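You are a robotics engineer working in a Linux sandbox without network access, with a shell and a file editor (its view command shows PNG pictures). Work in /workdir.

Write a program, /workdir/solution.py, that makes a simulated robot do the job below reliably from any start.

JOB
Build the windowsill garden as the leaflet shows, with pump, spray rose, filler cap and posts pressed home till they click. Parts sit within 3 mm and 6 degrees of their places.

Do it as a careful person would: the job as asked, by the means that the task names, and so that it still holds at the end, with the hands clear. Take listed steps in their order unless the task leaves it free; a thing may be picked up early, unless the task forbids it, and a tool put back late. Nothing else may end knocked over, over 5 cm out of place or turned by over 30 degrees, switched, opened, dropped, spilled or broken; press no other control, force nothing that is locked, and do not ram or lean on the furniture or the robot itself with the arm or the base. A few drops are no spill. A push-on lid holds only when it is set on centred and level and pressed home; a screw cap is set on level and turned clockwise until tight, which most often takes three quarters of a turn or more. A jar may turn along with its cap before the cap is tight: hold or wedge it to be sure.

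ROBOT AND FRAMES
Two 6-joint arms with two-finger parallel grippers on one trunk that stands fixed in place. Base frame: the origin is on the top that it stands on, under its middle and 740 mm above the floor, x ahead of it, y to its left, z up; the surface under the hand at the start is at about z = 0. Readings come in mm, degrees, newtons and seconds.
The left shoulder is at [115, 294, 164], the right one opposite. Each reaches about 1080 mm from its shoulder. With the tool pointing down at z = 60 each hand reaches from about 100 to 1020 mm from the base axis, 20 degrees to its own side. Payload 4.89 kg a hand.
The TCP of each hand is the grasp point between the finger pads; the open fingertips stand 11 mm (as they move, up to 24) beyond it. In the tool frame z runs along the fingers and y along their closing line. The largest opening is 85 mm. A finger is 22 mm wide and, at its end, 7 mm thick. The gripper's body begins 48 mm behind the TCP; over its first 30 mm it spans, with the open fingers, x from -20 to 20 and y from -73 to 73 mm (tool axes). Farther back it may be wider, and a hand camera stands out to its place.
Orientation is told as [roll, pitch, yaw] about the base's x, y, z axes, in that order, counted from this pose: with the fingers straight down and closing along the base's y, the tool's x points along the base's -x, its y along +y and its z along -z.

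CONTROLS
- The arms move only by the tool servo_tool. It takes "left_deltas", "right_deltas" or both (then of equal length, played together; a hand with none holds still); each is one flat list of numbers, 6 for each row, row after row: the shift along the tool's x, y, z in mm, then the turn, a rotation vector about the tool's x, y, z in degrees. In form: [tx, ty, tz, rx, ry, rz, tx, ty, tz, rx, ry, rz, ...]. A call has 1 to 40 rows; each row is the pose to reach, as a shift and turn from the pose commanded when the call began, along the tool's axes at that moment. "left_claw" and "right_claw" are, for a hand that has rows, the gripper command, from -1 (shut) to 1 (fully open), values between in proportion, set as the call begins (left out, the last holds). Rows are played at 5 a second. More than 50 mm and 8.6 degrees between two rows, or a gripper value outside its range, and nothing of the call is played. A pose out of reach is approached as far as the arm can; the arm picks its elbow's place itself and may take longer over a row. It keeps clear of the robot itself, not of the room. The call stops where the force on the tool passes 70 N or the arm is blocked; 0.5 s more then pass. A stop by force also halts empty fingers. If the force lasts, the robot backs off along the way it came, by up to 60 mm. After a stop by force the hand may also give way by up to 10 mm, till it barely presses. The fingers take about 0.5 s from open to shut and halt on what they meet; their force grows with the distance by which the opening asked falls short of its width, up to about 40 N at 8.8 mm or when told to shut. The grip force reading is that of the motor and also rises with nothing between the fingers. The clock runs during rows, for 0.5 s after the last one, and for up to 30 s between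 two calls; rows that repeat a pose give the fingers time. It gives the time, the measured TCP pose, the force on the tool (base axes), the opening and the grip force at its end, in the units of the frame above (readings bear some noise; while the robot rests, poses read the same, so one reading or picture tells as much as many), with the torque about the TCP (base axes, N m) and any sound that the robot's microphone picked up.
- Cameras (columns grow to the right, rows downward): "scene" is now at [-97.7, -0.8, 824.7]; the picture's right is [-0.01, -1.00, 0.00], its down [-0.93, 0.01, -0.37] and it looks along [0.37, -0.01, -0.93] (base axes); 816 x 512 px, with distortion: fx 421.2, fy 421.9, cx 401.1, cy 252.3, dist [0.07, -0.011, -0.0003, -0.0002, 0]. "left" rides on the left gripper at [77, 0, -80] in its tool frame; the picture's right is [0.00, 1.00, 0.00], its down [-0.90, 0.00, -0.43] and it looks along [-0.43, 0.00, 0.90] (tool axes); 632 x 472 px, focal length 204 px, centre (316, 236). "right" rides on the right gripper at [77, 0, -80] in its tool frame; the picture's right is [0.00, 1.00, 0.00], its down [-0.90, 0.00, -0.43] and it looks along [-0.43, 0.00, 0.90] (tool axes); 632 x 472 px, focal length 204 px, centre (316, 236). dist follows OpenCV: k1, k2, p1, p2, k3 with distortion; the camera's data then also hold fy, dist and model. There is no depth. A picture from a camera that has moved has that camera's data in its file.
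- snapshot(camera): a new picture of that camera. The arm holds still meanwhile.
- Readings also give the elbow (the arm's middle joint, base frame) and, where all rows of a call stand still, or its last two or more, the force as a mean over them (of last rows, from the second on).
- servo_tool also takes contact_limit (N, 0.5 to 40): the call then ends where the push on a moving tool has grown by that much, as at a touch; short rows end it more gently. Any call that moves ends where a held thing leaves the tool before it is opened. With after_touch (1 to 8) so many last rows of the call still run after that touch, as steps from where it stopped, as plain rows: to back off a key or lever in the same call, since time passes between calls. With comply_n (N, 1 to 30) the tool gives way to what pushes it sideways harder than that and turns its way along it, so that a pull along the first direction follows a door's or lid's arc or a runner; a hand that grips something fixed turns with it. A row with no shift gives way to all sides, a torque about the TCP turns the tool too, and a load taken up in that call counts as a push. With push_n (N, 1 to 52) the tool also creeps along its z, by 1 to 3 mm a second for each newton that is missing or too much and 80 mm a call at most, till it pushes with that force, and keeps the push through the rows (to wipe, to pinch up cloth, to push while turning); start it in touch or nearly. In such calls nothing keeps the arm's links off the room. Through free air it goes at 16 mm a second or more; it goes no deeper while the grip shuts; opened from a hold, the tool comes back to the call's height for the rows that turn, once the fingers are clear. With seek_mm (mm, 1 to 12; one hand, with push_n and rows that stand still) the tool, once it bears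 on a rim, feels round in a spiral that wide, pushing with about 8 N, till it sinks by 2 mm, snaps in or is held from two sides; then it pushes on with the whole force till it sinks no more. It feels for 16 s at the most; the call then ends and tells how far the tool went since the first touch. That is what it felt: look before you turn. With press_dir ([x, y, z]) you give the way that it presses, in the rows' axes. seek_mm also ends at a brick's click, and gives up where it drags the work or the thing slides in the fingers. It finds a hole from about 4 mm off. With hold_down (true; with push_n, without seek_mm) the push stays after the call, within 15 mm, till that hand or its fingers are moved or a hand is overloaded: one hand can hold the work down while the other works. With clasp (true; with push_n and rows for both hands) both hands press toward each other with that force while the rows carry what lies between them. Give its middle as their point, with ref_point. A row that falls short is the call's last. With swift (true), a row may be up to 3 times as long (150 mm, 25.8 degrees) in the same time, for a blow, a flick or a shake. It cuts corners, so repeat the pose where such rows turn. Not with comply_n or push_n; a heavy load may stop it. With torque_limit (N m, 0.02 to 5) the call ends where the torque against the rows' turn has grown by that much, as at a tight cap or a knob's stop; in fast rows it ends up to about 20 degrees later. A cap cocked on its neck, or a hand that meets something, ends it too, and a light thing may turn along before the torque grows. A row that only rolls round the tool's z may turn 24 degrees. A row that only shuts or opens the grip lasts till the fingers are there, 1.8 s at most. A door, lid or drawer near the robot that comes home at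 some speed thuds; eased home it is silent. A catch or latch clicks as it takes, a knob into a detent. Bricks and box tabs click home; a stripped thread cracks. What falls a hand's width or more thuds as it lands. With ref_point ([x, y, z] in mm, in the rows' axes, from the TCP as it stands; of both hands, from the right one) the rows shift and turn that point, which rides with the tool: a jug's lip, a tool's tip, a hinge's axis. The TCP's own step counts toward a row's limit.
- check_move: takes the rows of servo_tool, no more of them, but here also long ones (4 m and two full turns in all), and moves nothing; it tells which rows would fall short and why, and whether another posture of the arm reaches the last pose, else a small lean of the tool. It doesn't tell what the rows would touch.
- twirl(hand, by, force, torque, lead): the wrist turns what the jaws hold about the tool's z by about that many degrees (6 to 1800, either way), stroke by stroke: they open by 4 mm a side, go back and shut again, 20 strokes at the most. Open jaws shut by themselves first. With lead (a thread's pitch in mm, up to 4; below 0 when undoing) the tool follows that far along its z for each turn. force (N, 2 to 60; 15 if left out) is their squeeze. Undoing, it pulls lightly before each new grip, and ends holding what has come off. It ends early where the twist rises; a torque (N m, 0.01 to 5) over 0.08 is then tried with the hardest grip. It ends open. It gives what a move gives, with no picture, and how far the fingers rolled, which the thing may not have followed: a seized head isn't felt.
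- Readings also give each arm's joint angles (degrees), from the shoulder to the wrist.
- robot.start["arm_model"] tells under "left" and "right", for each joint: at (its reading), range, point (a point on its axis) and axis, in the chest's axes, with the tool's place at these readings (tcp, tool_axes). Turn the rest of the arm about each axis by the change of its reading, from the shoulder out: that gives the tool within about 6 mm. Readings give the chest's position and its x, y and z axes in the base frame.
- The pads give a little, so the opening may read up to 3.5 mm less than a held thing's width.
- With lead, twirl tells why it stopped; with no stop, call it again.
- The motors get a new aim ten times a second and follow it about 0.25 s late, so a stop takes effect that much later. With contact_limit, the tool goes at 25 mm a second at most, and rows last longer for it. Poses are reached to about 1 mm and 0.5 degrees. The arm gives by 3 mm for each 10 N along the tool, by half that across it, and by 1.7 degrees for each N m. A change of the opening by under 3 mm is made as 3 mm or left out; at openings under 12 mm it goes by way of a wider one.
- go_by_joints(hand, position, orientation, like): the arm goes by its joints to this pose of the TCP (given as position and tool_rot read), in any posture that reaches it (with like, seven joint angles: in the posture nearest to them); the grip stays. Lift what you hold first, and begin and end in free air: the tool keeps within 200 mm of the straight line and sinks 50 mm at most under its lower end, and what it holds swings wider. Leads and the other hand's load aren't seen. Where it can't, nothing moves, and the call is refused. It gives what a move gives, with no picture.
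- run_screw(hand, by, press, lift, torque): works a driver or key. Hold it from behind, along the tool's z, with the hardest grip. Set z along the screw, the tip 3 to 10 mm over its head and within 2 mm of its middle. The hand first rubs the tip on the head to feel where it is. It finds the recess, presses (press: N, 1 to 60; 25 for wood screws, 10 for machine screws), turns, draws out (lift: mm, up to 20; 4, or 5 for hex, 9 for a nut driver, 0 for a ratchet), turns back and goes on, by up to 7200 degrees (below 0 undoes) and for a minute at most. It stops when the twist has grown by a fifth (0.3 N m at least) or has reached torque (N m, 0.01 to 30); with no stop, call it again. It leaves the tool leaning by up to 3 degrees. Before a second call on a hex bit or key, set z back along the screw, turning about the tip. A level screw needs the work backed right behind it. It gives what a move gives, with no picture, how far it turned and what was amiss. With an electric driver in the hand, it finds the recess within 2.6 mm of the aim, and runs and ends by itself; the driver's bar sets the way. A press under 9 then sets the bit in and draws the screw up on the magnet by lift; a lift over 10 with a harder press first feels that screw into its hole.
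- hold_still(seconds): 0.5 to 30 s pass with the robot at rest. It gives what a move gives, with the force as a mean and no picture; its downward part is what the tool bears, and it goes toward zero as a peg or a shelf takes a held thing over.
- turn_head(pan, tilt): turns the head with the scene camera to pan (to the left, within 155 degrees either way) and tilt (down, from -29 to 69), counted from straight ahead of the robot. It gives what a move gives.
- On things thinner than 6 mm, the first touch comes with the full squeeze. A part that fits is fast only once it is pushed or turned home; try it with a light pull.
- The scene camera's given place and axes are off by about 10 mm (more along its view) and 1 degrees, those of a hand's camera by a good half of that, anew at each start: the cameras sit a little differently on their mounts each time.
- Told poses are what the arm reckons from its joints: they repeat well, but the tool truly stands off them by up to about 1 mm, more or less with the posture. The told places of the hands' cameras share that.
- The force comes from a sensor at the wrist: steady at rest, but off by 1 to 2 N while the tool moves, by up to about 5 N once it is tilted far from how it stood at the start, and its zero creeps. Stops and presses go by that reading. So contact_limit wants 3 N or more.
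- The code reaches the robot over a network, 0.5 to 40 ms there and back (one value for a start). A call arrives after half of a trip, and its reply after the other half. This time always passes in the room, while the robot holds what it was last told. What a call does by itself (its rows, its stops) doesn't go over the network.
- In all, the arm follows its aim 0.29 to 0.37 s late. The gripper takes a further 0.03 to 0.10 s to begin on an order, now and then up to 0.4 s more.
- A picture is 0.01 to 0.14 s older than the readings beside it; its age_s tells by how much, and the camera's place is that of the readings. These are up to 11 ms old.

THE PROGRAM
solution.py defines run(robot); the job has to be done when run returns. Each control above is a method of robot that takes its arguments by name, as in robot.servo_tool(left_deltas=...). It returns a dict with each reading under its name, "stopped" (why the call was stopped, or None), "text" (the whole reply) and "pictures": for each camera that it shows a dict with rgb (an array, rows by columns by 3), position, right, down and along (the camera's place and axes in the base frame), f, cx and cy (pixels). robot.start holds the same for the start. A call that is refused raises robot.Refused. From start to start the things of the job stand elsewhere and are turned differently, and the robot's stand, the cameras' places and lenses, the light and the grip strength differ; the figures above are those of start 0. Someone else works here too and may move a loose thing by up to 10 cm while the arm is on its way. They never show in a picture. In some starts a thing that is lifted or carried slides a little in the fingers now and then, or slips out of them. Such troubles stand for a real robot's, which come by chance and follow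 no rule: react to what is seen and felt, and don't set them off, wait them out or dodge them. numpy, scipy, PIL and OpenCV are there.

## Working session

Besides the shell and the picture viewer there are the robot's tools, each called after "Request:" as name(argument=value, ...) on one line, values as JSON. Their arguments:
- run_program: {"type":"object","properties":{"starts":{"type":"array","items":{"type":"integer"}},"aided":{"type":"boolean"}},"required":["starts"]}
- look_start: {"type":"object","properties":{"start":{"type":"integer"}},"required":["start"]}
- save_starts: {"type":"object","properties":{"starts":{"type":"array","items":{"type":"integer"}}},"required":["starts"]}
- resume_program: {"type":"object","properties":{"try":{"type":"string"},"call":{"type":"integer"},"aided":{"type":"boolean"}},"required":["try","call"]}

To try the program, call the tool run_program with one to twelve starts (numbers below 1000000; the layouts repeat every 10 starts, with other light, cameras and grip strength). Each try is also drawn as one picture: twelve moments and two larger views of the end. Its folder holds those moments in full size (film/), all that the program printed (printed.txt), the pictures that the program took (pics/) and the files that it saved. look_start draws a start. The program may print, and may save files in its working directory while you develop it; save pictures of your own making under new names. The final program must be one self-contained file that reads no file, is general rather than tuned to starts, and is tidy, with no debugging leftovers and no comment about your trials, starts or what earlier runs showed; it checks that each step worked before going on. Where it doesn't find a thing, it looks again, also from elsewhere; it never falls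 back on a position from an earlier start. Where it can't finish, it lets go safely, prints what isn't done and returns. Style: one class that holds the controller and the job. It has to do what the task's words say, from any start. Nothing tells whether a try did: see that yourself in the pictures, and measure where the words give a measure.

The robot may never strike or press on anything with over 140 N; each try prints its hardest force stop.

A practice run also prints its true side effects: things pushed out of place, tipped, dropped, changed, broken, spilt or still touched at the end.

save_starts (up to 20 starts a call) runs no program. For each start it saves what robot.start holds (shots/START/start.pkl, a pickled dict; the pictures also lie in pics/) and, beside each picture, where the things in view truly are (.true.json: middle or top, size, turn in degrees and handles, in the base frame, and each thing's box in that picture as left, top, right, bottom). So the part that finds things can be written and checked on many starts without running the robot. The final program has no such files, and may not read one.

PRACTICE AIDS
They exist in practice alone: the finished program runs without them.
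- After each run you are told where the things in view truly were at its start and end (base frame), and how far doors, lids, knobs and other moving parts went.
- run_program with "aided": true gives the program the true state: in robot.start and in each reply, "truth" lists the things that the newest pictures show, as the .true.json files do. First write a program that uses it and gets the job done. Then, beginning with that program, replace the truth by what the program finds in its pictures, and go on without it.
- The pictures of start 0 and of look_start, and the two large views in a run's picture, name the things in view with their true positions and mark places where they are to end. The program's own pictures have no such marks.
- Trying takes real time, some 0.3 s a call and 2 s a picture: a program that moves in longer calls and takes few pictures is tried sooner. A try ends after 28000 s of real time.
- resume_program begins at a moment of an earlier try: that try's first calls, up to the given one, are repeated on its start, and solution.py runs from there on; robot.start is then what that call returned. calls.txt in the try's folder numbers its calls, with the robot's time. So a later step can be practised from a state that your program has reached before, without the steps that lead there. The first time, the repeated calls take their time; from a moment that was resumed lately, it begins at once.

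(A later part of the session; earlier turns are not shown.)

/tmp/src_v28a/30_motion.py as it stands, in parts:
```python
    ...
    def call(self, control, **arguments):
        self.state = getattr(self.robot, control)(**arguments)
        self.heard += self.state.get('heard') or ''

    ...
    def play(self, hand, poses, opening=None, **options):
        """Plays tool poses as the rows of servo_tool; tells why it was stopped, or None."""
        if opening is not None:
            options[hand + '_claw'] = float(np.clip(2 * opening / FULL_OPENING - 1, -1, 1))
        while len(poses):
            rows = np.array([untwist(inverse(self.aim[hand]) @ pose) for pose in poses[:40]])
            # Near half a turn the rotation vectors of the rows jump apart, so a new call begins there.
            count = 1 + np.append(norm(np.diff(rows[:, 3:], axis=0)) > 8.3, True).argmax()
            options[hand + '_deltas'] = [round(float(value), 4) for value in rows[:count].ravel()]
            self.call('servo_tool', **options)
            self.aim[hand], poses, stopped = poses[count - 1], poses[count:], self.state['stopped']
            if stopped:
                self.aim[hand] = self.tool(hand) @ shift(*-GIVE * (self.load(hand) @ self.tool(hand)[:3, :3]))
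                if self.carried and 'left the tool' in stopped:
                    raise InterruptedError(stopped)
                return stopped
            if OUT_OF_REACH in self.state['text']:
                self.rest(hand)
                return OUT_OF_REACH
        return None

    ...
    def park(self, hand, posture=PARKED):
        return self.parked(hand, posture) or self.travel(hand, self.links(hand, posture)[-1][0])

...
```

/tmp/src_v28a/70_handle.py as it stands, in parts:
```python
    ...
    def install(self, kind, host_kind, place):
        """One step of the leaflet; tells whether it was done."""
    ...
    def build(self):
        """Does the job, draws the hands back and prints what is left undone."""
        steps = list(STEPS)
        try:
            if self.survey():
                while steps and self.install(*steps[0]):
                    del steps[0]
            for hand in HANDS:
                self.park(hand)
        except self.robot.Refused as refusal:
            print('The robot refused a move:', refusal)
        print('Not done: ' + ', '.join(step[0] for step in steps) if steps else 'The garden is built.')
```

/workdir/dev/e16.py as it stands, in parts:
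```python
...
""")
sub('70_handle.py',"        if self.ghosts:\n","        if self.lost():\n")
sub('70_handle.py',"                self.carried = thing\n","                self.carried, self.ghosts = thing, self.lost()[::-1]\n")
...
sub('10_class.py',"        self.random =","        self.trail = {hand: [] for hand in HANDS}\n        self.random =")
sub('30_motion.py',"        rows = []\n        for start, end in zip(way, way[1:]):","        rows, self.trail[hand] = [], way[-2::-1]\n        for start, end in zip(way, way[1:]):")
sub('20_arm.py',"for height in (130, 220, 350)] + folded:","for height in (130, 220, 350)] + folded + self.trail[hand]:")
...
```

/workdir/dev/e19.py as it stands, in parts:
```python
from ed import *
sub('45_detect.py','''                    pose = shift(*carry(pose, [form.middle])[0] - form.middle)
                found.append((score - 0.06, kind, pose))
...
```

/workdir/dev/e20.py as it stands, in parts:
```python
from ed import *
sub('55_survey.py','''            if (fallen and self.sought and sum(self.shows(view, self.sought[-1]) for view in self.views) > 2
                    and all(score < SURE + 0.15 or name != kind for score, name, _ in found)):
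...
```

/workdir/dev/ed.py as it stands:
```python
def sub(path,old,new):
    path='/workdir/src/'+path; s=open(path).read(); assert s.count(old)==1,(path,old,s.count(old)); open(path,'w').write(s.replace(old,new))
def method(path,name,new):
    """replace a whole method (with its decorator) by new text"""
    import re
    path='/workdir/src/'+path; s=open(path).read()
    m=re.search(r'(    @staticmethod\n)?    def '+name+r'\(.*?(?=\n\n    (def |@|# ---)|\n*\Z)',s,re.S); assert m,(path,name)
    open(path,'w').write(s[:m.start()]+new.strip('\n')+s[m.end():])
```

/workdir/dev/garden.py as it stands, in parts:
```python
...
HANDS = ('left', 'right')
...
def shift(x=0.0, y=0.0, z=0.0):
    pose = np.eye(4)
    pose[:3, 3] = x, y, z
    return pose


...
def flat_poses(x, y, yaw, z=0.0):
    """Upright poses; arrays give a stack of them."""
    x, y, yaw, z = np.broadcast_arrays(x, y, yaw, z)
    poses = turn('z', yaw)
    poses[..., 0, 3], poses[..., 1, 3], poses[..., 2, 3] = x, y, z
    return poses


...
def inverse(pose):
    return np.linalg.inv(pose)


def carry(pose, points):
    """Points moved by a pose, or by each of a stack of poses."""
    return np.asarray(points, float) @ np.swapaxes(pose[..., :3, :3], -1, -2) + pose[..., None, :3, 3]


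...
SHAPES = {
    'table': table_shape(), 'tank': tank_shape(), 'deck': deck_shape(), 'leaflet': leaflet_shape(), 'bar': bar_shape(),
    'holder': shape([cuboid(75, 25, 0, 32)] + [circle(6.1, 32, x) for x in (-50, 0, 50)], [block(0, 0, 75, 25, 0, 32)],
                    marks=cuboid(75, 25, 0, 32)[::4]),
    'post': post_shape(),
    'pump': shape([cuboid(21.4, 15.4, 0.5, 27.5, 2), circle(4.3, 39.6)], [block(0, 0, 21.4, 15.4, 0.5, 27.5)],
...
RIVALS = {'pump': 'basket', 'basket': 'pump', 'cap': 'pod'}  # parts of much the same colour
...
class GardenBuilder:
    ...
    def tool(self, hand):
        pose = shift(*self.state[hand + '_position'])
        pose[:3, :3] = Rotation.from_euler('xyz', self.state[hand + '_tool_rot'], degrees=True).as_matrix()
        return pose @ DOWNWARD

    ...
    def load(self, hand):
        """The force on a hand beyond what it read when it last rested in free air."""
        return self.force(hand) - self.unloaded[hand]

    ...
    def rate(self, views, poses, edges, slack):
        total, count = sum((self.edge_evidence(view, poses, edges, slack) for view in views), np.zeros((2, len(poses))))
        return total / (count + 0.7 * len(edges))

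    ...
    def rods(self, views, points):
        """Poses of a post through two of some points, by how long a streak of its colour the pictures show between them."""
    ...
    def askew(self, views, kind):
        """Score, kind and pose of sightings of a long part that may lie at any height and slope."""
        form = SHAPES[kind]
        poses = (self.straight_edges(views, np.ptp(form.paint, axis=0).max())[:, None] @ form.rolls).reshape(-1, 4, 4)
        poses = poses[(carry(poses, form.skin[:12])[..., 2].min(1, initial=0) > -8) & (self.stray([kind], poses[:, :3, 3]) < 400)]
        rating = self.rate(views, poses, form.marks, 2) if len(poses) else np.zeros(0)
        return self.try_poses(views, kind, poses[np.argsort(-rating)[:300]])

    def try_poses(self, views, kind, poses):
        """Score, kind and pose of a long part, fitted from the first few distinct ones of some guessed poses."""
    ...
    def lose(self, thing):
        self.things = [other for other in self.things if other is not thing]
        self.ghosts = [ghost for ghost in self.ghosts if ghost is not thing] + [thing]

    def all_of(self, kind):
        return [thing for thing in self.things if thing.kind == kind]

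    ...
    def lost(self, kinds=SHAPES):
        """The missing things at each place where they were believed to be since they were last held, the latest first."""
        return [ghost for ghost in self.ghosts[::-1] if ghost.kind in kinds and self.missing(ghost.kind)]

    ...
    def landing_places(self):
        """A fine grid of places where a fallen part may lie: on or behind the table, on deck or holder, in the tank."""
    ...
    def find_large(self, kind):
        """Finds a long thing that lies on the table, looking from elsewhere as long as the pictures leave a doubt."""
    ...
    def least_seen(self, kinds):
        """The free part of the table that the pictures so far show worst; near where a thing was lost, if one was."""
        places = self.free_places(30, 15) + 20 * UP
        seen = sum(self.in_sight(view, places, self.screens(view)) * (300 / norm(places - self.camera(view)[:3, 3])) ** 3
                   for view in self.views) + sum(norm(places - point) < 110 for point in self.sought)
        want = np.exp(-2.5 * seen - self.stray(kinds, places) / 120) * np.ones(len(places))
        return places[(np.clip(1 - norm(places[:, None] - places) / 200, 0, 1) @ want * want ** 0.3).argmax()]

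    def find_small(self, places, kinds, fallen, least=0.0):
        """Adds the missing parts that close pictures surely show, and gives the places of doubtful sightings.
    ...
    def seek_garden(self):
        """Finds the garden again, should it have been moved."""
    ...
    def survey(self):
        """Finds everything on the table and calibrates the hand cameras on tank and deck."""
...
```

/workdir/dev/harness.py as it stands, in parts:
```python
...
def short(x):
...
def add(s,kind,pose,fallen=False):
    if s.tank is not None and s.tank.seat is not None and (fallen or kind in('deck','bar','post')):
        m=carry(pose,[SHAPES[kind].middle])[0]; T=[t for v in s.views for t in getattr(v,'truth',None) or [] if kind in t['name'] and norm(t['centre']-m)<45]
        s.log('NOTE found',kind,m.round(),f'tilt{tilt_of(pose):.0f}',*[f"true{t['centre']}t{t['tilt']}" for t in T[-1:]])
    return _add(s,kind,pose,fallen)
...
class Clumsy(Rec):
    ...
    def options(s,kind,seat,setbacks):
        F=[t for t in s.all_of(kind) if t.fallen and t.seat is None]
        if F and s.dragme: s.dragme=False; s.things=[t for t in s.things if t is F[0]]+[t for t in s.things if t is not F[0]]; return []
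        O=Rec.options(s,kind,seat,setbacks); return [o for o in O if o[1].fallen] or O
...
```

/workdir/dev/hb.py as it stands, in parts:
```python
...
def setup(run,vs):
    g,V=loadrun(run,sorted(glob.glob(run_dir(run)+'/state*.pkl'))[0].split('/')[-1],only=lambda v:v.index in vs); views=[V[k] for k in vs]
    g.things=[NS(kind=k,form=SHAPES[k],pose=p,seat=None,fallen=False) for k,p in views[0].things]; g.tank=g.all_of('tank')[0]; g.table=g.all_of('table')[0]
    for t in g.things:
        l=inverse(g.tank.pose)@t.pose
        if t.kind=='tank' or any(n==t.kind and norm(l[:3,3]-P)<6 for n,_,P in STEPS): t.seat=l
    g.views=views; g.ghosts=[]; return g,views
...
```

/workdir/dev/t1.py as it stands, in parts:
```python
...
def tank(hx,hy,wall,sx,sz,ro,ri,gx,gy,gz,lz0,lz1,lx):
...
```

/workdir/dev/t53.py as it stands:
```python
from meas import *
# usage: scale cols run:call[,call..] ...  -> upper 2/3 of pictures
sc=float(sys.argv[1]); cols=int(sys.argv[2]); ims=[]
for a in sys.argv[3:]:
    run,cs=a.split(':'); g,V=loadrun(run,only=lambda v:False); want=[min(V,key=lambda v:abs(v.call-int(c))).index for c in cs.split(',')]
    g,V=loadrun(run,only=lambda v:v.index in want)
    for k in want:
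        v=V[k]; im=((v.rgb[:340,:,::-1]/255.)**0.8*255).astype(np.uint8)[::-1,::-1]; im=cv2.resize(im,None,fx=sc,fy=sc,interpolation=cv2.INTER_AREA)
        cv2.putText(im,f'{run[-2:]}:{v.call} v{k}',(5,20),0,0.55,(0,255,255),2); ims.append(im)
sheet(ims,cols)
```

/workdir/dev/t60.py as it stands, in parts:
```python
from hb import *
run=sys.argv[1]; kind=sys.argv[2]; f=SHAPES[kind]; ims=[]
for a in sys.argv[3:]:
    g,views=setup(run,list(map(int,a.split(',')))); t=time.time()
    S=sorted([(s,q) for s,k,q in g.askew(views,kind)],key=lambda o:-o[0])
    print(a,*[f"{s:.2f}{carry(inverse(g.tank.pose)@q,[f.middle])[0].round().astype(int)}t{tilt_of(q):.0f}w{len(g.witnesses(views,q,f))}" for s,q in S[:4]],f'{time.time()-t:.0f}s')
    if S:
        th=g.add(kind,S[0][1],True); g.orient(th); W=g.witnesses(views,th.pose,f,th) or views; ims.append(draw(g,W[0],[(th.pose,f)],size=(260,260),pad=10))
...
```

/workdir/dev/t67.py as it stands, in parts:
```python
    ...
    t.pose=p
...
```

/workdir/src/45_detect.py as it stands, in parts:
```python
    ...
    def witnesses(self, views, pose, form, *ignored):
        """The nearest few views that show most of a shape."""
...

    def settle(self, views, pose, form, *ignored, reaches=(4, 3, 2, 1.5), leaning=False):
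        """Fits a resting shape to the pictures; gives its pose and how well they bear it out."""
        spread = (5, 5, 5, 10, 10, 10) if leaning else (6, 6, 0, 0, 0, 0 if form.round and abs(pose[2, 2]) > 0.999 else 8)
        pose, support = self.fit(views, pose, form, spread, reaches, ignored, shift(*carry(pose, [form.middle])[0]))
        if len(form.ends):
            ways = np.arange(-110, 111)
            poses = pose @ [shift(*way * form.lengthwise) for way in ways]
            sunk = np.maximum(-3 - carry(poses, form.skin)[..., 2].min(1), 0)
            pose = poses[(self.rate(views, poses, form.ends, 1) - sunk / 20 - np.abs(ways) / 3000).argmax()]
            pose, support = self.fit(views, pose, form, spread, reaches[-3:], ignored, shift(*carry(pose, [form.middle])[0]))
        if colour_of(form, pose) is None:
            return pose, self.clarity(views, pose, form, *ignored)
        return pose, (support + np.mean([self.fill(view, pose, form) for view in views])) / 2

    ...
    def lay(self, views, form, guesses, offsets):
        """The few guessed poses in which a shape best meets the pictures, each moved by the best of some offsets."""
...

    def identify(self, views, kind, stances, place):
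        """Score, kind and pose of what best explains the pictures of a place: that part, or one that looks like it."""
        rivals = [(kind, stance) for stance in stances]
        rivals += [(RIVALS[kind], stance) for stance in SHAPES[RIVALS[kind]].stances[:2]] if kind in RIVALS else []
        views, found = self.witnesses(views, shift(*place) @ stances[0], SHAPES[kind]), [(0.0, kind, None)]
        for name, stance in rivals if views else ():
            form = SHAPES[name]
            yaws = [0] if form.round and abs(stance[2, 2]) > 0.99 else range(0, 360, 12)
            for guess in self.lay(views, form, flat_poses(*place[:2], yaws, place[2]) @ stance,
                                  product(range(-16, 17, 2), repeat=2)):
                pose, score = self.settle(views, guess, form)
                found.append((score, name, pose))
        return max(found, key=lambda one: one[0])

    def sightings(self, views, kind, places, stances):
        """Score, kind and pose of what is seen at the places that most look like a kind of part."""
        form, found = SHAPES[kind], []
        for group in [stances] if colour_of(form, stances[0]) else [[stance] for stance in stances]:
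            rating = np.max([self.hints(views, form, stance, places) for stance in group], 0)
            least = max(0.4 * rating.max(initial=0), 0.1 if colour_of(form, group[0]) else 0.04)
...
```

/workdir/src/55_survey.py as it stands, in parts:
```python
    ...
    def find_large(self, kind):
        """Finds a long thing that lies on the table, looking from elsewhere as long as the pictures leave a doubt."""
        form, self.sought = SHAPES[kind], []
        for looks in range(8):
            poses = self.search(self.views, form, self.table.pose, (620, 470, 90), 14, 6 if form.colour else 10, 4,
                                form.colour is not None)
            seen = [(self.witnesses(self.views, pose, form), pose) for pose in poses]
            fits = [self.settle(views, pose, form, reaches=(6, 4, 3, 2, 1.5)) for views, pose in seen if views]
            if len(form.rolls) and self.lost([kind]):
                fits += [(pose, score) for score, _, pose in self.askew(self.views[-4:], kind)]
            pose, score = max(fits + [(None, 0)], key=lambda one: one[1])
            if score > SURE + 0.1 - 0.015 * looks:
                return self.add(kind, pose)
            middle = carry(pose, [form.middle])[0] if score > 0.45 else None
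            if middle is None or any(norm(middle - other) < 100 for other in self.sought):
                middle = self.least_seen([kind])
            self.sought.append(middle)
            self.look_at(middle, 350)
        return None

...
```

View /workdir/dev/m1.png

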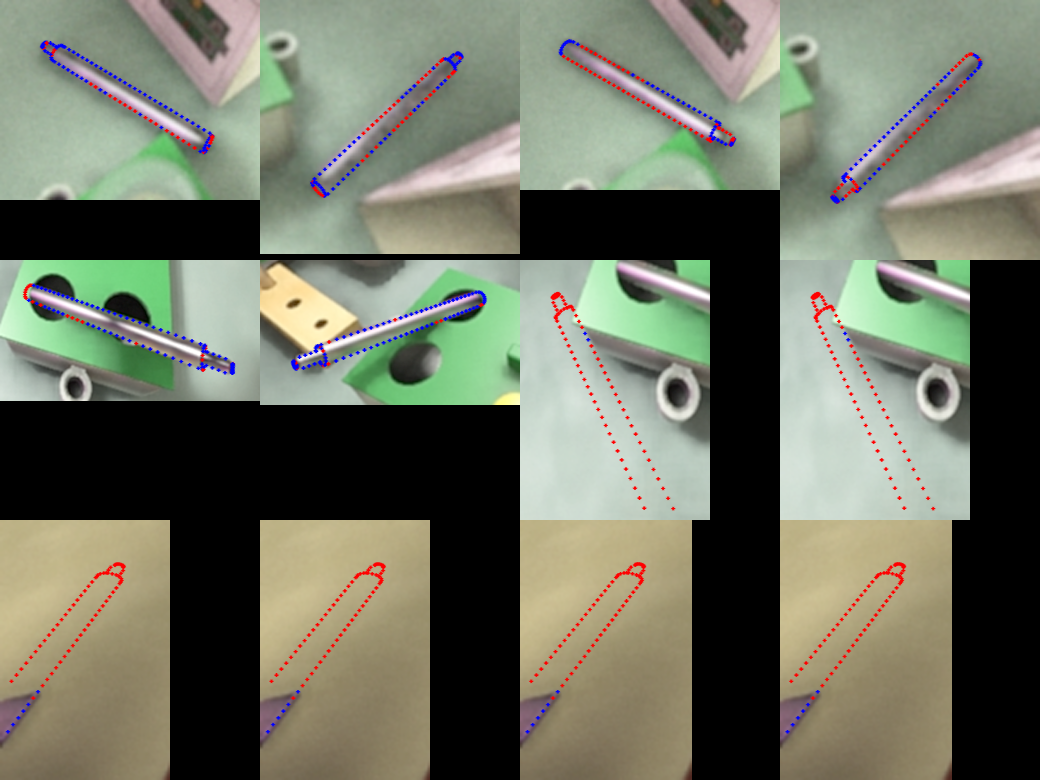

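```bash
cd /workdir/dev; export OMP_NUM_THREADS=1; cat > e21.py <<'E'
from ed import *
method('45_detect.py','identify','''
    def identify(self, views, kind, stances, place):
        """Score, kind and pose of what best explains the pictures of a place: that part, or one that looks like it."""
        rivals = [(kind, stance) for stance in stances]
        rivals += [(RIVALS[kind], stance) for stance in SHAPES[RIVALS[kind]].stances[:2]] if kind in RIVALS else []
        seeing, found = self.witnesses(views, shift(*place) @ stances[0], SHAPES[kind]), [(0.0, kind, None)]
        for name, stance in rivals if seeing else ():
            form = SHAPES[name]
            yaws = [0] if form.round and abs(stance[2, 2]) > 0.99 else range(0, 360, 12)
            for guess in self.lay(seeing, form, flat_poses(*place[:2], yaws, place[2]) @ stance,
                                  product(range(-16, 17, 2), repeat=2)):
                pose, score = self.settle(seeing, guess, form)
                if len(form.ends):
                    # Moved lengthwise, it may be in view of other pictures.
                    others = self.witnesses(views, pose, form)
                    pose, score = self.settle(others, pose, form, reaches=(2, 1.5), slide=10) if others else (pose, 0.0)
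                found.append((score, name, pose))
        return max(found, key=lambda one: one[0])
''')
sub('45_detect.py',"reaches=(4, 3, 2, 1.5), leaning=False):","reaches=(4, 3, 2, 1.5), leaning=False, slide=110):")
sub('45_detect.py',"np.arange(-110, 111)","np.arange(-slide, slide + 1)")
E
python3 e21.py; ./build.sh; python3 t73.py 021_start42:434:5 024_start68:105:2 025_start76:94:2 027_start94:204:2 024_start64:148:2 024_start63:100:2; cat > t74.py <<'E'
from hb import *
import harness
g,views=setup('027_start94',[204,205]); t=g.add('post',np.load('post94b.npy'),True)
print([(harness.short(p),t.kind,carry(inverse(g.tank.pose),[p.tool[:3,3]]).round()) for p,t in g.options('post',g.tank.pose@shift(153,0,24),0)])
E
python3 t74.py
```

```text
2031 dev/garden.py
021_start42:434:5
  [331, 333, 836, 1549, 2114]
  S 0.77 s0 [[-138, 99, 7], [-290, 38, 7]]
  S 0.76 s0 [[-138, 99, 7], [-290, 38, 7]]
  L 0.68 s0 [[-284, 39, 11], [-133, 101, 10]]
024_start68:105:2
  [301, 302]
  L 0.66 s2 [[95, -56, 59], [130, 88, 128]]
  S 0.55 s0 [[277, 27, 31], [277, 27, 195]]
  S 0.55 s0 [[33, -607, 7], [-131, -608, 7]]
025_start76:94:2
  [301, 300]
  L 0.59 s1 [[-323, 18, 6], [-159, 21, 15]]
  L 0.48 s1 [[-294, 19, 20], [-140, 10, 76]]
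  S 0.44 s2 [[-179, 2, -2], [-179, 2, 162]]
027_start94:204:2
  [291, 290]
  S 0.66 s0 [[-128, -2, 96], [-128, -2, 260]]
  S 0.57 s0 [[-86, -5, 133], [-86, -5, 297]]
  L 0.56 s1 [[183, 0, 74], [21, 1, 100]]
024_start64:148:2
  [300, 300]
  S 0.62 s0 [[625, -130, 32], [625, -130, 196]]
  S 0.60 s0 [[-119, 59, 118], [-119, 59, 282]]
  S 0.53 s1 [[270, -45, 7], [350, -188, 7]]
024_start63:100:2
  [315, 315]
  S 0.84 s2 [[272, -12, 35], [272, -12, 199]]
  S 0.70 s0 [[241, 447, 104], [241, 447, 268]]
  S 0.63 s0 [[132, -598, 7], [-32, -604, 7]]
[('[left c11.5 seat w13.8 held[ 115.7    0.   -65.1   95.2   -2.  -150.3] end[204. -25.  24.]]', 'post', array([[ 53.,   1., 104.]]))]
```

```bash
cd /workdir/dev; export OMP_NUM_THREADS=1; cat > e22.py <<'E'
from ed import *
sub('45_detect.py','''            sunk = np.maximum(-3 - carry(poses, form.skin)[..., 2].min(1), 0)
            pose = poses[(self.rate(views, poses, form.ends, 1) - sunk / 20 - np.abs(ways) / 3000).argmax()]
''','''            lowest = carry(poses, form.skin)[..., 2].min(1)
            possible = (lowest > min(lowest[slide], 0) - 3) & (leaning | (lowest < lowest[slide] + 2))
            pose = poses[(self.rate(views, poses, form.ends, 1) - np.abs(ways) / 3000 + possible).argmax()]
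''')
E
python3 e22.py; ./build.sh; python3 t73.py 027_start94:204:2 024_start64:148:2 024_start63:100:2 | cut -c1-80; python3 t60.py 024_start60 bar 125,126 135,136 | grep -v "^ "; python3 t60.py 024_start64 bar 202,203| grep -v "^ "; python3 t60.py 024_start68 bar 187,188| grep -v "^ "; python3 t67.py 4 dom | tail -2; cat t57.py | head -40
```

```text
2032 dev/garden.py
027_start94:204:2
  [291, 290]
  S 0.66 s0 [[-82, -6, 75], [-82, -6, 239]]
  L 0.56 s1 [[183, 0, 74], [21, 1, 100]]
  L 0.54 s1 [[40, 1, 98], [199, 3, 60]]
024_start64:148:2
  [300, 300]
  S 0.67 s0 [[640, -130, -3], [640, -130, 161]]
  S 0.53 s1 [[270, -45, 7], [350, -188, 7]]
  S 0.45 s0 [[-129, 63, 73], [-129, 63, 237]]
024_start63:100:2
  [315, 315]
  S 0.82 s2 [[272, -12, 34], [272, -12, 198]]
  S 0.64 s0 [[636, 33, -2], [636, 33, 162]]
  S 0.63 s0 [[132, -598, 7], [-32, -604, 7]]
125,126 0.07[-695   47  239]t4w1 0.04[-708   44  239]t0w2 0.02[-761  151  235]t21w1 0.01[-804  349  103]t18w2 2s
202,203 0.33[ 559 -220   24]t20w2 0.20[208  89  99]t21w2 0.17[340 152 103]t10w1 0.15[403  29  80]t19w2 2s
187,188 0.85[ 82 -64  90]t0w2 0.85[ 82 -64  90]t0w2 0.49[ 75 -82 105]t57w2 0.46[ 74 -59  78]t4w2 2s
12 [[-46.0, -316.0, 137.0], [-60.0, -292.0, 159.0], [-81.0, -106.0, 135.0], [212.0, 31.0, 267.0], [264.0, -4.0, 185.0]]
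4 [[-46.0, -316.0, 137.0], [78.0, -223.0, 159.0], [-47.0, -154.0, 172.0], [113.0, -63.0, 219.0], [264.0, -4.0, 185.0]]
"""monte carlo: parts that have rolled against something; is there a plan?"""
from t10 import *
rng=np.random.default_rng(int(sys.argv[1])); res={}
t00=time.time()
while time.time()-t00<500:
      s=rng.integers(10); kind=rng.choice('rose cap dipstick basket pod dome post pump'.split(),p=np.array([5,4,4,18,22,17,5,10])/85); f=SHAPES[kind]; si=rng.choice([0,1,1,1,2]) if kind not in('post','pod','dipstick') else 1
      g=world(s)
      for k,host,P in STEPS:
        if k==kind and (f.count==1 or rng.random()<0.4 or sum(t.seat is None for t in g.all_of(k))==1): break
        t=[t for t in g.all_of(k) if t.seat is None][0]; t.pose=g.tank.pose@shift(*P); t.seat=shift(*P)
      seat=g.tank.pose@shift(*P); t=[t for t in g.all_of(kind) if t.seat is None][0]
      a=rng.random(); p=t.pose[:3,3]*(1-a)+seat[:3,3]*a; B=np.r_[g.solids(t),[drum(70,0,100,60,y) for y in(-420,420)]]; d=turn('z',rng.uniform(0,360))[:3,0]; yaw=rng.uniform(0,360)
      l=carry(inverse(g.tank.pose),[p])[0]; z=(73 if g.base() is not g.tank else 5) if (abs(l[:2])<[135,65]).all() else 0
      poses=[shift(*(p*[1,1,0]+d*w+z*UP))@turn('z',yaw)@f.stances[si] for w in range(0,int(rng.exponential(110 if z==0 else 20))+2,2)]
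      gap=np.array([distance_to_blocks(carry(q,np.r_[f.paint,f.skin]),B).min() for q in poses])
      if gap[0]<-0.5: continue
      n=np.append(gap<-0.5,True).argmax(); t.pose=poses[n-1]; touch=n<len(poses); t.fallen=True
      if z==73 and (abs(carry(inverse(g.tank.pose),[t.pose[:3,3]])[0,:2])>[140,70]).any(): continue
      for o in g.all_of(kind):
          if o is not t and o.seat is None and rng.random()<2: g.things=[x for x in g.things if x is not o]
      O=g.options(kind,seat,0); r='none' if not O else 'self' if any(th is t for _,th in O) else 'other'
      if r=='none':
          log=[]; g.make_way=lambda *a:True; g.set_opening=lambda *a:None; g.travel=lambda *a:log.append(1); g.lose=lambda t:None; g.state=dict(g.state)
          for h in HANDS: g.state[h+'_joint angles']=list(np.insert(PARKED,2,0))
          g.drag(t); r='drag' if log else r
      near=min((distance_to_blocks(carry(t.pose,f.skin),b).min(),n) for n,b in [('mast',MAST)]+[(o.kind,g.blocks_of(o.kind,o.pose)) for o in g.things if o is not t and not (z and o.kind in('deck',))])
      print(r,kind,si,'z',z,'touch',touch,near[1],round(near[0],1),s,t.pose[:2,3].round(),flush=True)Traceback (most recent call last):
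  File "/workdir/dev/t60.py", line 8, in <module>
    th=g.add(kind,S[0][1],True); g.orient(th); W=g.witnesses(views,th.pose,f,th) or views; ims.append(draw(g,W[0],[(th.pose,f)],size=(260,260),pad=10))
                                 ~~~~~~~~^^^^
  File "/workdir/dev/garden.py", line 1417, in orient
    flip, marks = TELLING[thing.kind]
                  ~~~~~~~^^^^^^^^^^^^
KeyError: 'bar'
Traceback (most recent call last):
  File "/workdir/dev/t60.py", line 8, in <module>
    th=g.add(kind,S[0][1],True); g.orient(th); W=g.witnesses(views,th.pose,f,th) or views; ims.append(draw(g,W[0],[(th.pose,f)],size=(260,260),pad=10))
                                 ~~~~~~~~^^^^
  File "/workdir/dev/garden.py", line 1417, in orient
    flip, marks = TELLING[thing.kind]
                  ~~~~~~~^^^^^^^^^^^^
KeyError: 'bar'
Traceback (most recent call last):
  File "/workdir/dev/t60.py", line 8, in <module>
    th=g.add(kind,S[0][1],True); g.orient(th); W=g.witnesses(views,th.pose,f,th) or views; ims.append(draw(g,W[0],[(th.pose,f)],size=(260,260),pad=10))
                                 ~~~~~~~~^^^^
  File "/workdir/dev/garden.py", line 1417, in orient
    flip, marks = TELLING[thing.kind]
                  ~~~~~~~^^^^^^^^^^^^
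KeyError: 'bar'
```

```bash
cd /workdir/dev; export OMP_NUM_THREADS=1; grep -h "let fall" ../runs/024_start6*/log.txt | tail -0; for s in 60 62 63 64 68; do awk '/STEP 19/{p=1} p' ../runs/024_start$s/log.txt | grep -E "let fall|NOTE found" | head -2; done; sed -i "s/want=\[min(V,key=lambda v:abs(v.call-int(c))).index for c in cs.split(',')\]/want=[int(c[1:]) if c[0]=='v' else min(V,key=lambda v:abs(v.call-int(c))).index for c in cs.split(',')]/" t53.py; python3 t53.py 0.66 3 024_start60:v125,v126,v135 024_start64:v196,v197,v202
```

```text
[571 t1192] NOTE let fall at [-733.   71.  228.]
[739 t1804] NOTE let fall at [392. -15. 111.]
[751 t1838] NOTE found bar [   3. -189.   16.] tilt0 true[3.0, -188.0, 8.0]t0
[583 t1289] NOTE let fall at [ 350. -275.  215.]
[592 t1303] NOTE found bar [167. 164.  16.] tilt0
[823 t2438] NOTE found bar [  88. -284.   16.] tilt0 true[88.0, -284.0, 8.0]t0
[769 t2186] NOTE let fall at [ 26.  14. 221.]
```

View /workdir/dev/m1.png

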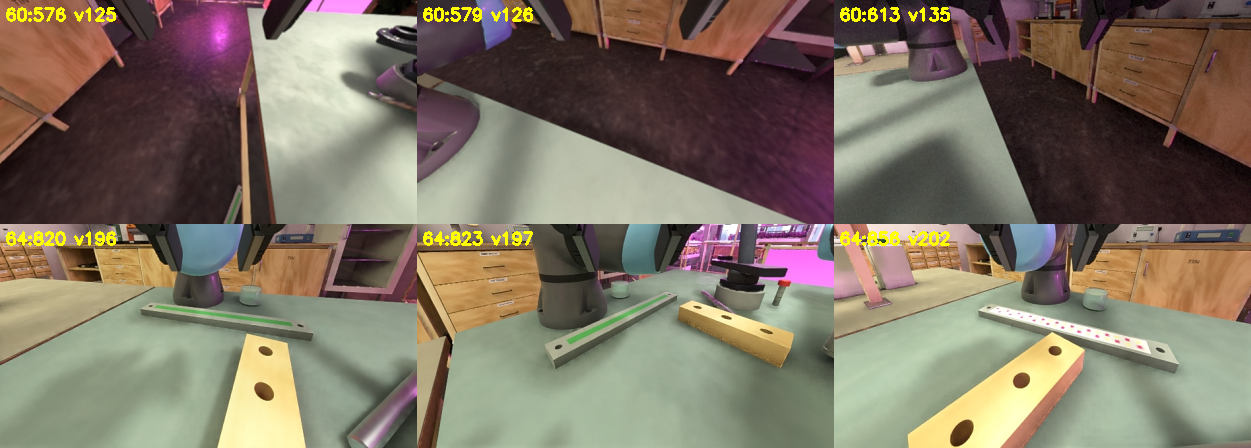

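```bash
cd /workdir/dev; export OMP_NUM_THREADS=1; cat > e23.py <<'E'
from ed import *
sub('30_motion.py','''            self.call('servo_tool', **options)
''','''            try:
                self.call('servo_tool', **options)
            except self.robot.Refused as refusal:
                return f'refused: {refusal}'
''')
sub('70_handle.py','''        try:
            if self.survey():
                while steps and self.install(*steps[0]):
                    del steps[0]
            for hand in HANDS:
                self.park(hand)
        except self.robot.Refused as refusal:
            print('The robot refused a move:', refusal)
''','''        if self.survey():
            while steps and self.install(*steps[0]):
                del steps[0]
        for hand in HANDS:
            self.park(hand)
''')
E
python3 e23.py; ./build.sh; cat > t75.py <<'E'
from hb import *
g,views=setup('027_start94',[204,205])
print(g.try_poses(views,'post',g.rods(views,np.array([[0,0,0.],[1,1,1],[2,2,2]]))), g.askew(views[:1],'post')[:0], g.askew(views[:1],'bar')[:0])
g.views=[]; g.sought=[]
try: print(g.least_seen(['post']), g.find_small(g.landing_places(),['post'],True))
except Exception as e: print('ERR',repr(e))
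g.lose(g.all_of('bar')[0]); g.look_at=lambda *a,**k:None
try: print(g.find_large('bar'))
except Exception as e: import traceback; traceback.print_exc()
try: print(g.seek_garden())
except Exception as e: import traceback; traceback.print_exc()
E
python3 t75.py 2>&1 | tail -20
```

```text
2032 dev/garden.py
Traceback (most recent call last):
  File "/workdir/dev/t75.py", line 8, in <module>
    try: print(g.find_large('bar'))
               ~~~~~~~~~~~~^^^^^^^
  File "/workdir/dev/garden.py", line 1351, in find_large
    fits += [(pose, score) for score, _, pose in self.askew(self.views[-4:], kind)]
                                                 ~~~~~~~~~~^^^^^^^^^^^^^^^^^^^^^^^
  File "/workdir/dev/garden.py", line 1152, in askew
    poses = (self.straight_edges(views, np.ptp(form.paint, axis=0).max())[:, None] @ form.rolls).reshape(-1, 4, 4)
             ~~~~~~~~~~~~~~~~~~~^^^^^^^^^^^^^^^^^^^^^^^^^^^^^^^^^^^^^^^^^
  File "/workdir/dev/garden.py", line 1145, in straight_edges
    ends = ends[distance_to_blocks(ends.mean(1), self.screens(views[-1])).min(1) > 2]
                                                              ~~~~~^^^^
IndexError: list index out of range
[] [] []
[266.85025274 675.43260338  20.        ] []
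None
```

```bash
cd /workdir/dev; export OMP_NUM_THREADS=1; python3 - <<'E'
from ed import *
sub('55_survey.py',"if len(form.rolls) and self.lost([kind]):","if len(form.rolls) and self.lost([kind]) and self.views:")
E
./build.sh; python3 t75.py 2>&1 | tail -4; cp -r ../src /tmp/src_v28; cp /tmp/solution_stub.py ../solution.py
```

```text
2032 dev/garden.py
[] [] []
[266.85025274 675.43260338  20.        ] []
None
None
```

Request:
run_program(starts=[101,104,106,107,108,109], aided=true)

```text
start 101: the program ran to its end; ended at 1466 s after 919 calls; force stops 0; side effects: none; picture: runs/028_start101/film.png
truly, at the start (base frame, mm): planting deck middle [471.0, -465.0, 16.0], turned 96.0 degrees; slotted basket middle [772.0, 80.0, 23.0], turned -33.0 degrees; cress pod middle [1015.0, 18.0, 32.0], turned -66.0 degrees; growing dome middle [405.0, 54.0, 22.0], turned 66.0 degrees; slotted basket middle [851.0, -140.0, 23.0], turned 179.0 degrees; cress pod middle [1082.0, -122.0, 32.0], turned 118.0 degrees; growing dome middle [550.0, -2.0, 22.0], turned -162.0 degrees; slotted basket middle [754.0, -69.0, 23.0], turned -52.0 degrees; cress pod middle [866.0, -223.0, 32.0], turned -68.0 degrees; growing dome middle [290.0, -388.0, 22.0], turned -118.0 degrees; slotted basket middle [928.0, -64.0, 23.0], turned 126.0 degrees; cress pod middle [1010.0, -111.0, 32.0], turned 18.0 degrees; growing dome middle [263.0, -72.0, 22.0], turned -9.0 degrees; dipstick middle [154.0, -44.0, 35.0], turned -80.0 degrees; lamp bar middle [133.0, -241.0, 8.0], turned -5.0 degrees; small pump middle [787.0, -225.0, 16.0], turned -38.0 degrees
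truly, at the end (base frame, mm): planting deck middle [516.0, -182.0, 77.0], turned 174.0 degrees; slotted basket middle [609.0, -227.0, 62.0], turned -39.0 degrees; cress pod middle [423.0, -138.0, 74.0], turned -88.0 degrees; growing dome middle [610.0, -228.0, 95.0], turned 74.0 degrees; slotted basket middle [422.0, -139.0, 62.0], turned 126.0 degrees; cress pod middle [414.0, -204.0, 74.0], turned 65.0 degrees; growing dome middle [618.0, -160.0, 95.0], turned -168.0 degrees; slotted basket middle [618.0, -160.0, 62.0], turned -57.0 degrees; cress pod middle [618.0, -161.0, 74.0], turned -59.0 degrees; growing dome middle [415.0, -203.0, 95.0], turned -109.0 degrees; slotted basket middle [414.0, -204.0, 62.0], turned 135.0 degrees; cress pod middle [609.0, -226.0, 74.0], turned 16.0 degrees; growing dome middle [423.0, -139.0, 95.0], turned -15.0 degrees; dipstick middle [521.0, -139.0, 53.0], turned -71.0 degrees; lamp bar middle [516.0, -183.0, 180.0], turned 174.0 degrees; filler cap middle [511.0, -226.0, 83.0], turned 11.0 degrees
survey True sim 181s real 414s cpu 122s mem 352MB calls 74 pics 22 []
sim 1466s real 2434s cpu 190s mem 352MB calls 919 pics 188

start 104: the program ran to its end; ended at 1800 s after 1043 calls; force stops 0; side effects: none; picture: runs/028_start104/film.png
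truly, at the start (base frame, mm): planting deck middle [406.0, -96.0, 16.0], turned -121.0 degrees; slotted basket middle [271.0, 243.0, 23.0], turned 84.0 degrees; cress pod middle [424.0, 397.0, 32.0], turned 178.0 degrees; growing dome middle [211.0, -190.0, 22.0], turned -147.0 degrees; slotted basket middle [445.0, 606.0, 23.0], turned -77.0 degrees; cress pod middle [559.0, 432.0, 32.0], turned 21.0 degrees; growing dome middle [-46.0, -319.0, 22.0], turned 163.0 degrees; slotted basket middle [379.0, 341.0, 23.0], turned 37.0 degrees; cress pod middle [234.0, 328.0, 32.0], turned 95.0 degrees; growing dome middle [160.0, 210.0, 22.0], turned 126.0 degrees; slotted basket middle [660.0, 501.0, 23.0], turned -52.0 degrees; cress pod middle [345.0, 465.0, 32.0], turned -3.0 degrees; growing dome middle [105.0, 111.0, 22.0], turned -61.0 degrees; dipstick middle [16.0, 94.0, 35.0], turned -147.0 degrees; lamp bar middle [93.0, -299.0, 8.0], turned 140.0 degrees; small pump middle [626.0, 356.0, 16.0], turned 96.0 degrees
truly, at the end (base frame, mm): planting deck middle [307.0, 90.0, 77.0], turned 48.0 degrees; slotted basket middle [349.0, 185.0, 62.0], turned 116.0 degrees; cress pod middle [216.0, 40.0, 74.0], turned 120.0 degrees; growing dome middle [217.0, 41.0, 95.0], turned -129.0 degrees; slotted basket middle [267.0, -5.0, 62.0], turned -164.0 degrees; cress pod middle [267.0, -5.0, 74.0], turned -35.0 degrees; growing dome middle [349.0, 185.0, 95.0], turned -119.0 degrees; slotted basket middle [398.0, 141.0, 62.0], turned 26.0 degrees; cress pod middle [349.0, 185.0, 74.0], turned 53.0 degrees; growing dome middle [398.0, 141.0, 95.0], turned 129.0 degrees; slotted basket middle [217.0, 41.0, 62.0], turned -95.0 degrees; cress pod middle [398.0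, 140.0, 74.0], turned -61.0 degrees; growing dome middle [267.0, -4.0, 95.0], turned -29.0 degrees; dipstick middle [340.0, 60.0, 53.0], turned -115.0 degrees; lamp bar middle [307.0, 90.0, 180.0], turned 48.0 degrees; filler cap middle [275.0, 120.0, 83.0], turned 50.0 degrees
survey True sim 261s real 549s cpu 134s mem 376MB calls 87 pics 25 []
sim 1800s real 3087s cpu 214s mem 424MB calls 1043 pics 212

start 106: the program ran to its end; ended at 1510 s after 854 calls; force stops 0; side effects: none; picture: runs/028_start106/film.png
truly, at the start (base frame, mm): planting deck middle [364.0, -97.0, 16.0], turned -133.0 degrees; slotted basket middle [221.0, 259.0, 23.0], turned 8.0 degrees; cress pod middle [654.0, 361.0, 32.0], turned 14.0 degrees; growing dome middle [156.0, -158.0, 22.0], turned 60.0 degrees; slotted basket middle [292.0, 406.0, 23.0], turned -45.0 degrees; cress pod middle [494.0, 378.0, 32.0], turned 106.0 degrees; growing dome middle [-75.0, -62.0, 22.0], turned -40.0 degrees; slotted basket middle [430.0, 331.0, 23.0], turned 131.0 degrees; cress pod middle [517.0, 463.0, 32.0], turned -74.0 degrees; growing dome middle [-38.0, 94.0, 22.0], turned -19.0 degrees; slotted basket middle [575.0, 294.0, 23.0], turned -140.0 degrees; cress pod middle [479.0, 263.0, 32.0], turned -17.0 degrees; growing dome middle [98.0, -253.0, 22.0], turned 75.0 degrees; dipstick middle [118.0, 177.0, 35.0], turned -47.0 degrees; lamp bar middle [-176.0, -189.0, 8.0], turned -80.0 degrees; small pump middle [202.0, 347.0, 16.0], turned -76.0 degrees
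truly, at the end (base frame, mm): planting deck middle [252.0, 92.0, 77.0], turned 38.0 degrees; slotted basket middle [350.0, 127.0, 62.0], turned 121.0 degrees; cress pod middle [155.0, 58.0, 74.0], turned -38.0 degrees; growing dome middle [195.0, 5.0, 95.0], turned 83.0 degrees; slotted basket middle [309.0, 179.0, 62.0], turned -78.0 degrees; cress pod middle [308.0, 179.0, 74.0], turned 73.0 degrees; growing dome middle [308.0, 178.0, 95.0], turned -31.0 degrees; slotted basket middle [155.0, 58.0, 62.0], turned 124.0 degrees; cress pod middle [350.0, 127.0, 74.0], turned -126.0 degrees; growing dome middle [155.0, 58.0, 95.0], turned 3.0 degrees; slotted basket middle [195.0, 5.0, 62.0], turned 168.0 degrees; cress pod middle [196.0, 6.0, 74.0], turned -6.0 degrees; growing dome middle [351.0, 127.0, 95.0], turned 113.0 degrees; dipstick middle [280.0, 58.0, 53.0], turned 7.0 degrees; lamp bar middle [250.0, 92.0, 180.0], turned -142.0 degrees; filler cap middle [225.0, 127.0, 83.0], turned 22.0 degrees
survey True sim 281s real 547s cpu 128s mem 387MB calls 93 pics 26 []
sim 1510s real 2604s cpu 199s mem 389MB calls 854 pics 179

start 107: the program ran to its end; ended at 1713 s after 1072 calls; force stops 0; side effects: none; picture: runs/028_start107/film.png
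truly, at the start (base frame, mm): planting deck middle [539.0, -365.0, 16.0], turned -63.0 degrees; slotted basket middle [602.0, 155.0, 23.0], turned 82.0 degrees; cress pod middle [903.0, -119.0, 32.0], turned 120.0 degrees; growing dome middle [495.0, 191.0, 22.0], turned 164.0 degrees; slotted basket middle [485.0, 82.0, 23.0], turned 148.0 degrees; cress pod middle [939.0, 56.0, 32.0], turned -76.0 degrees; growing dome middle [356.0, -255.0, 22.0], turned -153.0 degrees; slotted basket middle [992.0, -80.0, 23.0], turned 64.0 degrees; cress pod middle [1005.0, 7.0, 32.0], turned -106.0 degrees; growing dome middle [373.0, 108.0, 22.0], turned -35.0 degrees; slotted basket middle [594.0, 48.0, 23.0], turned -130.0 degrees; cress pod middle [842.0, -40.0, 32.0], turned 30.0 degrees; lamp bar middle [122.0, 29.0, 8.0], turned -89.0 degrees; small pump middle [705.0, 115.0, 16.0], turned 68.0 degrees; spray rose middle [884.0, 279.0, 13.0], turned -148.0 degrees; filler cap middle [819.0, 71.0, 9.0], turned -142.0 degrees
truly, at the end (base frame, mm): planting deck middle [553.0, -96.0, 77.0], turned -177.0 degrees; slotted basket middle [652.0, -123.0, 62.0], turned 85.0 degrees; cress pod middle [653.0, -123.0, 74.0], turned 168.0 degrees; growing dome middle [652.0, -122.0, 95.0], turned 122.0 degrees; slotted basket middle [649.0, -57.0, 62.0], turned 122.0 degrees; cress pod middle [453.0, -68.0, 74.0], turned -88.0 degrees; growing dome middle [650.0, -57.0, 95.0], turned -119.0 degrees; slotted basket middle [458.0, -135.0, 62.0], turned 82.0 degrees; cress pod middle [458.0, -135.0, 74.0], turned -118.0 degrees; growing dome middle [452.0, -69.0, 95.0], turned -47.0 degrees; slotted basket middle [452.0, -69.0, 62.0], turned 173.0 degrees; cress pod middle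 [648.0, -56.0, 74.0], turned 32.0 degrees; growing dome middle [457.0, -134.0, 95.0], turned -14.0 degrees; dipstick middle [551.0, -51.0, 53.0], turned 42.0 degrees; lamp bar middle [553.0, -96.0, 180.0], turned 4.0 degrees; filler cap middle [556.0, -140.0, 83.0], turned -168.0 degrees
survey True sim 218s real 493s cpu 128s mem 363MB calls 85 pics 25 []
sim 1713s real 2802s cpu 192s mem 364MB calls 1072 pics 216

start 108: the simulator could not run this start; take another

start 109: the program ran to its end; ended at 1489 s after 913 calls; force stops 0; side effects: none; picture: runs/028_start109/film.png
truly, at the start (base frame, mm): planting deck middle [414.0, -327.0, 16.0], turned -139.0 degrees; slotted basket middle [1028.0, 185.0, 23.0], turned -52.0 degrees; cress pod middle [964.0, 120.0, 32.0], turned 14.0 degrees; slotted basket middle [812.0, 281.0, 23.0], turned -178.0 degrees; cress pod middle [1055.0, -2.0, 32.0], turned -90.0 degrees; growing dome middle [296.0, 3.0, 22.0], turned 169.0 degrees; slotted basket middle [661.0, 212.0, 23.0], turned 105.0 degrees; cress pod middle [963.0, -107.0, 32.0], turned 0.0 degrees; growing dome middle [55.0, -99.0, 22.0], turned 108.0 degrees; slotted basket middle [787.0, 106.0, 23.0], turned -19.0 degrees; cress pod middle [688.0, 113.0, 32.0], turned 174.0 degrees; growing dome middle [378.0, 101.0, 22.0], turned 119.0 degrees; dipstick middle [557.0, 63.0, 35.0], turned 61.0 degrees; lamp bar middle [156.0, -92.0, 8.0], turned -82.0 degrees; small pump middle [834.0, -109.0, 16.0], turned 24.0 degrees; spray rose middle [798.0, -11.0, 13.0], turned -21.0 degrees
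truly, at the end (base frame, mm): planting deck middle [553.0, -78.0, 77.0], turned -174.0 degrees; slotted basket middle [459.0, -122.0, 62.0], turned -60.0 degrees; cress pod middle [653.0, -101.0, 74.0], turned 6.0 degrees; growing dome middle [460.0, -122.0, 95.0], turned -133.0 degrees; slotted basket middle [647.0, -35.0, 62.0], turned 159.0 degrees; cress pod middle [459.0, -122.0, 74.0], turned -97.0 degrees; growing dome middle [648.0, -35.0, 95.0], turned -170.0 degrees; slotted basket middle [453.0, -56.0, 62.0], turned 82.0 degrees; cress pod middle [454.0, -55.0, 74.0], turned 36.0 degrees; growing dome middle [453.0, -56.0, 95.0], turned 70.0 degrees; slotted basket middle [654.0, -101.0, 62.0], turned -44.0 degrees; cress pod middle [648.0, -35.0, 74.0], turned 166.0 degrees; growing dome middle [654.0, -100.0, 95.0], turned 94.0 degrees; dipstick middle [548.0, -34.0, 53.0], turned 53.0 degrees; lamp bar middle [552.0, -77.0, 180.0], turned -174.0 degrees; filler cap middle [558.0, -122.0, 83.0], turned -177.0 degrees
survey True sim 231s real 497s cpu 114s mem 382MB calls 90 pics 26 []
sim 1489s real 2485s cpu 175s mem 382MB calls 913 pics 189
```

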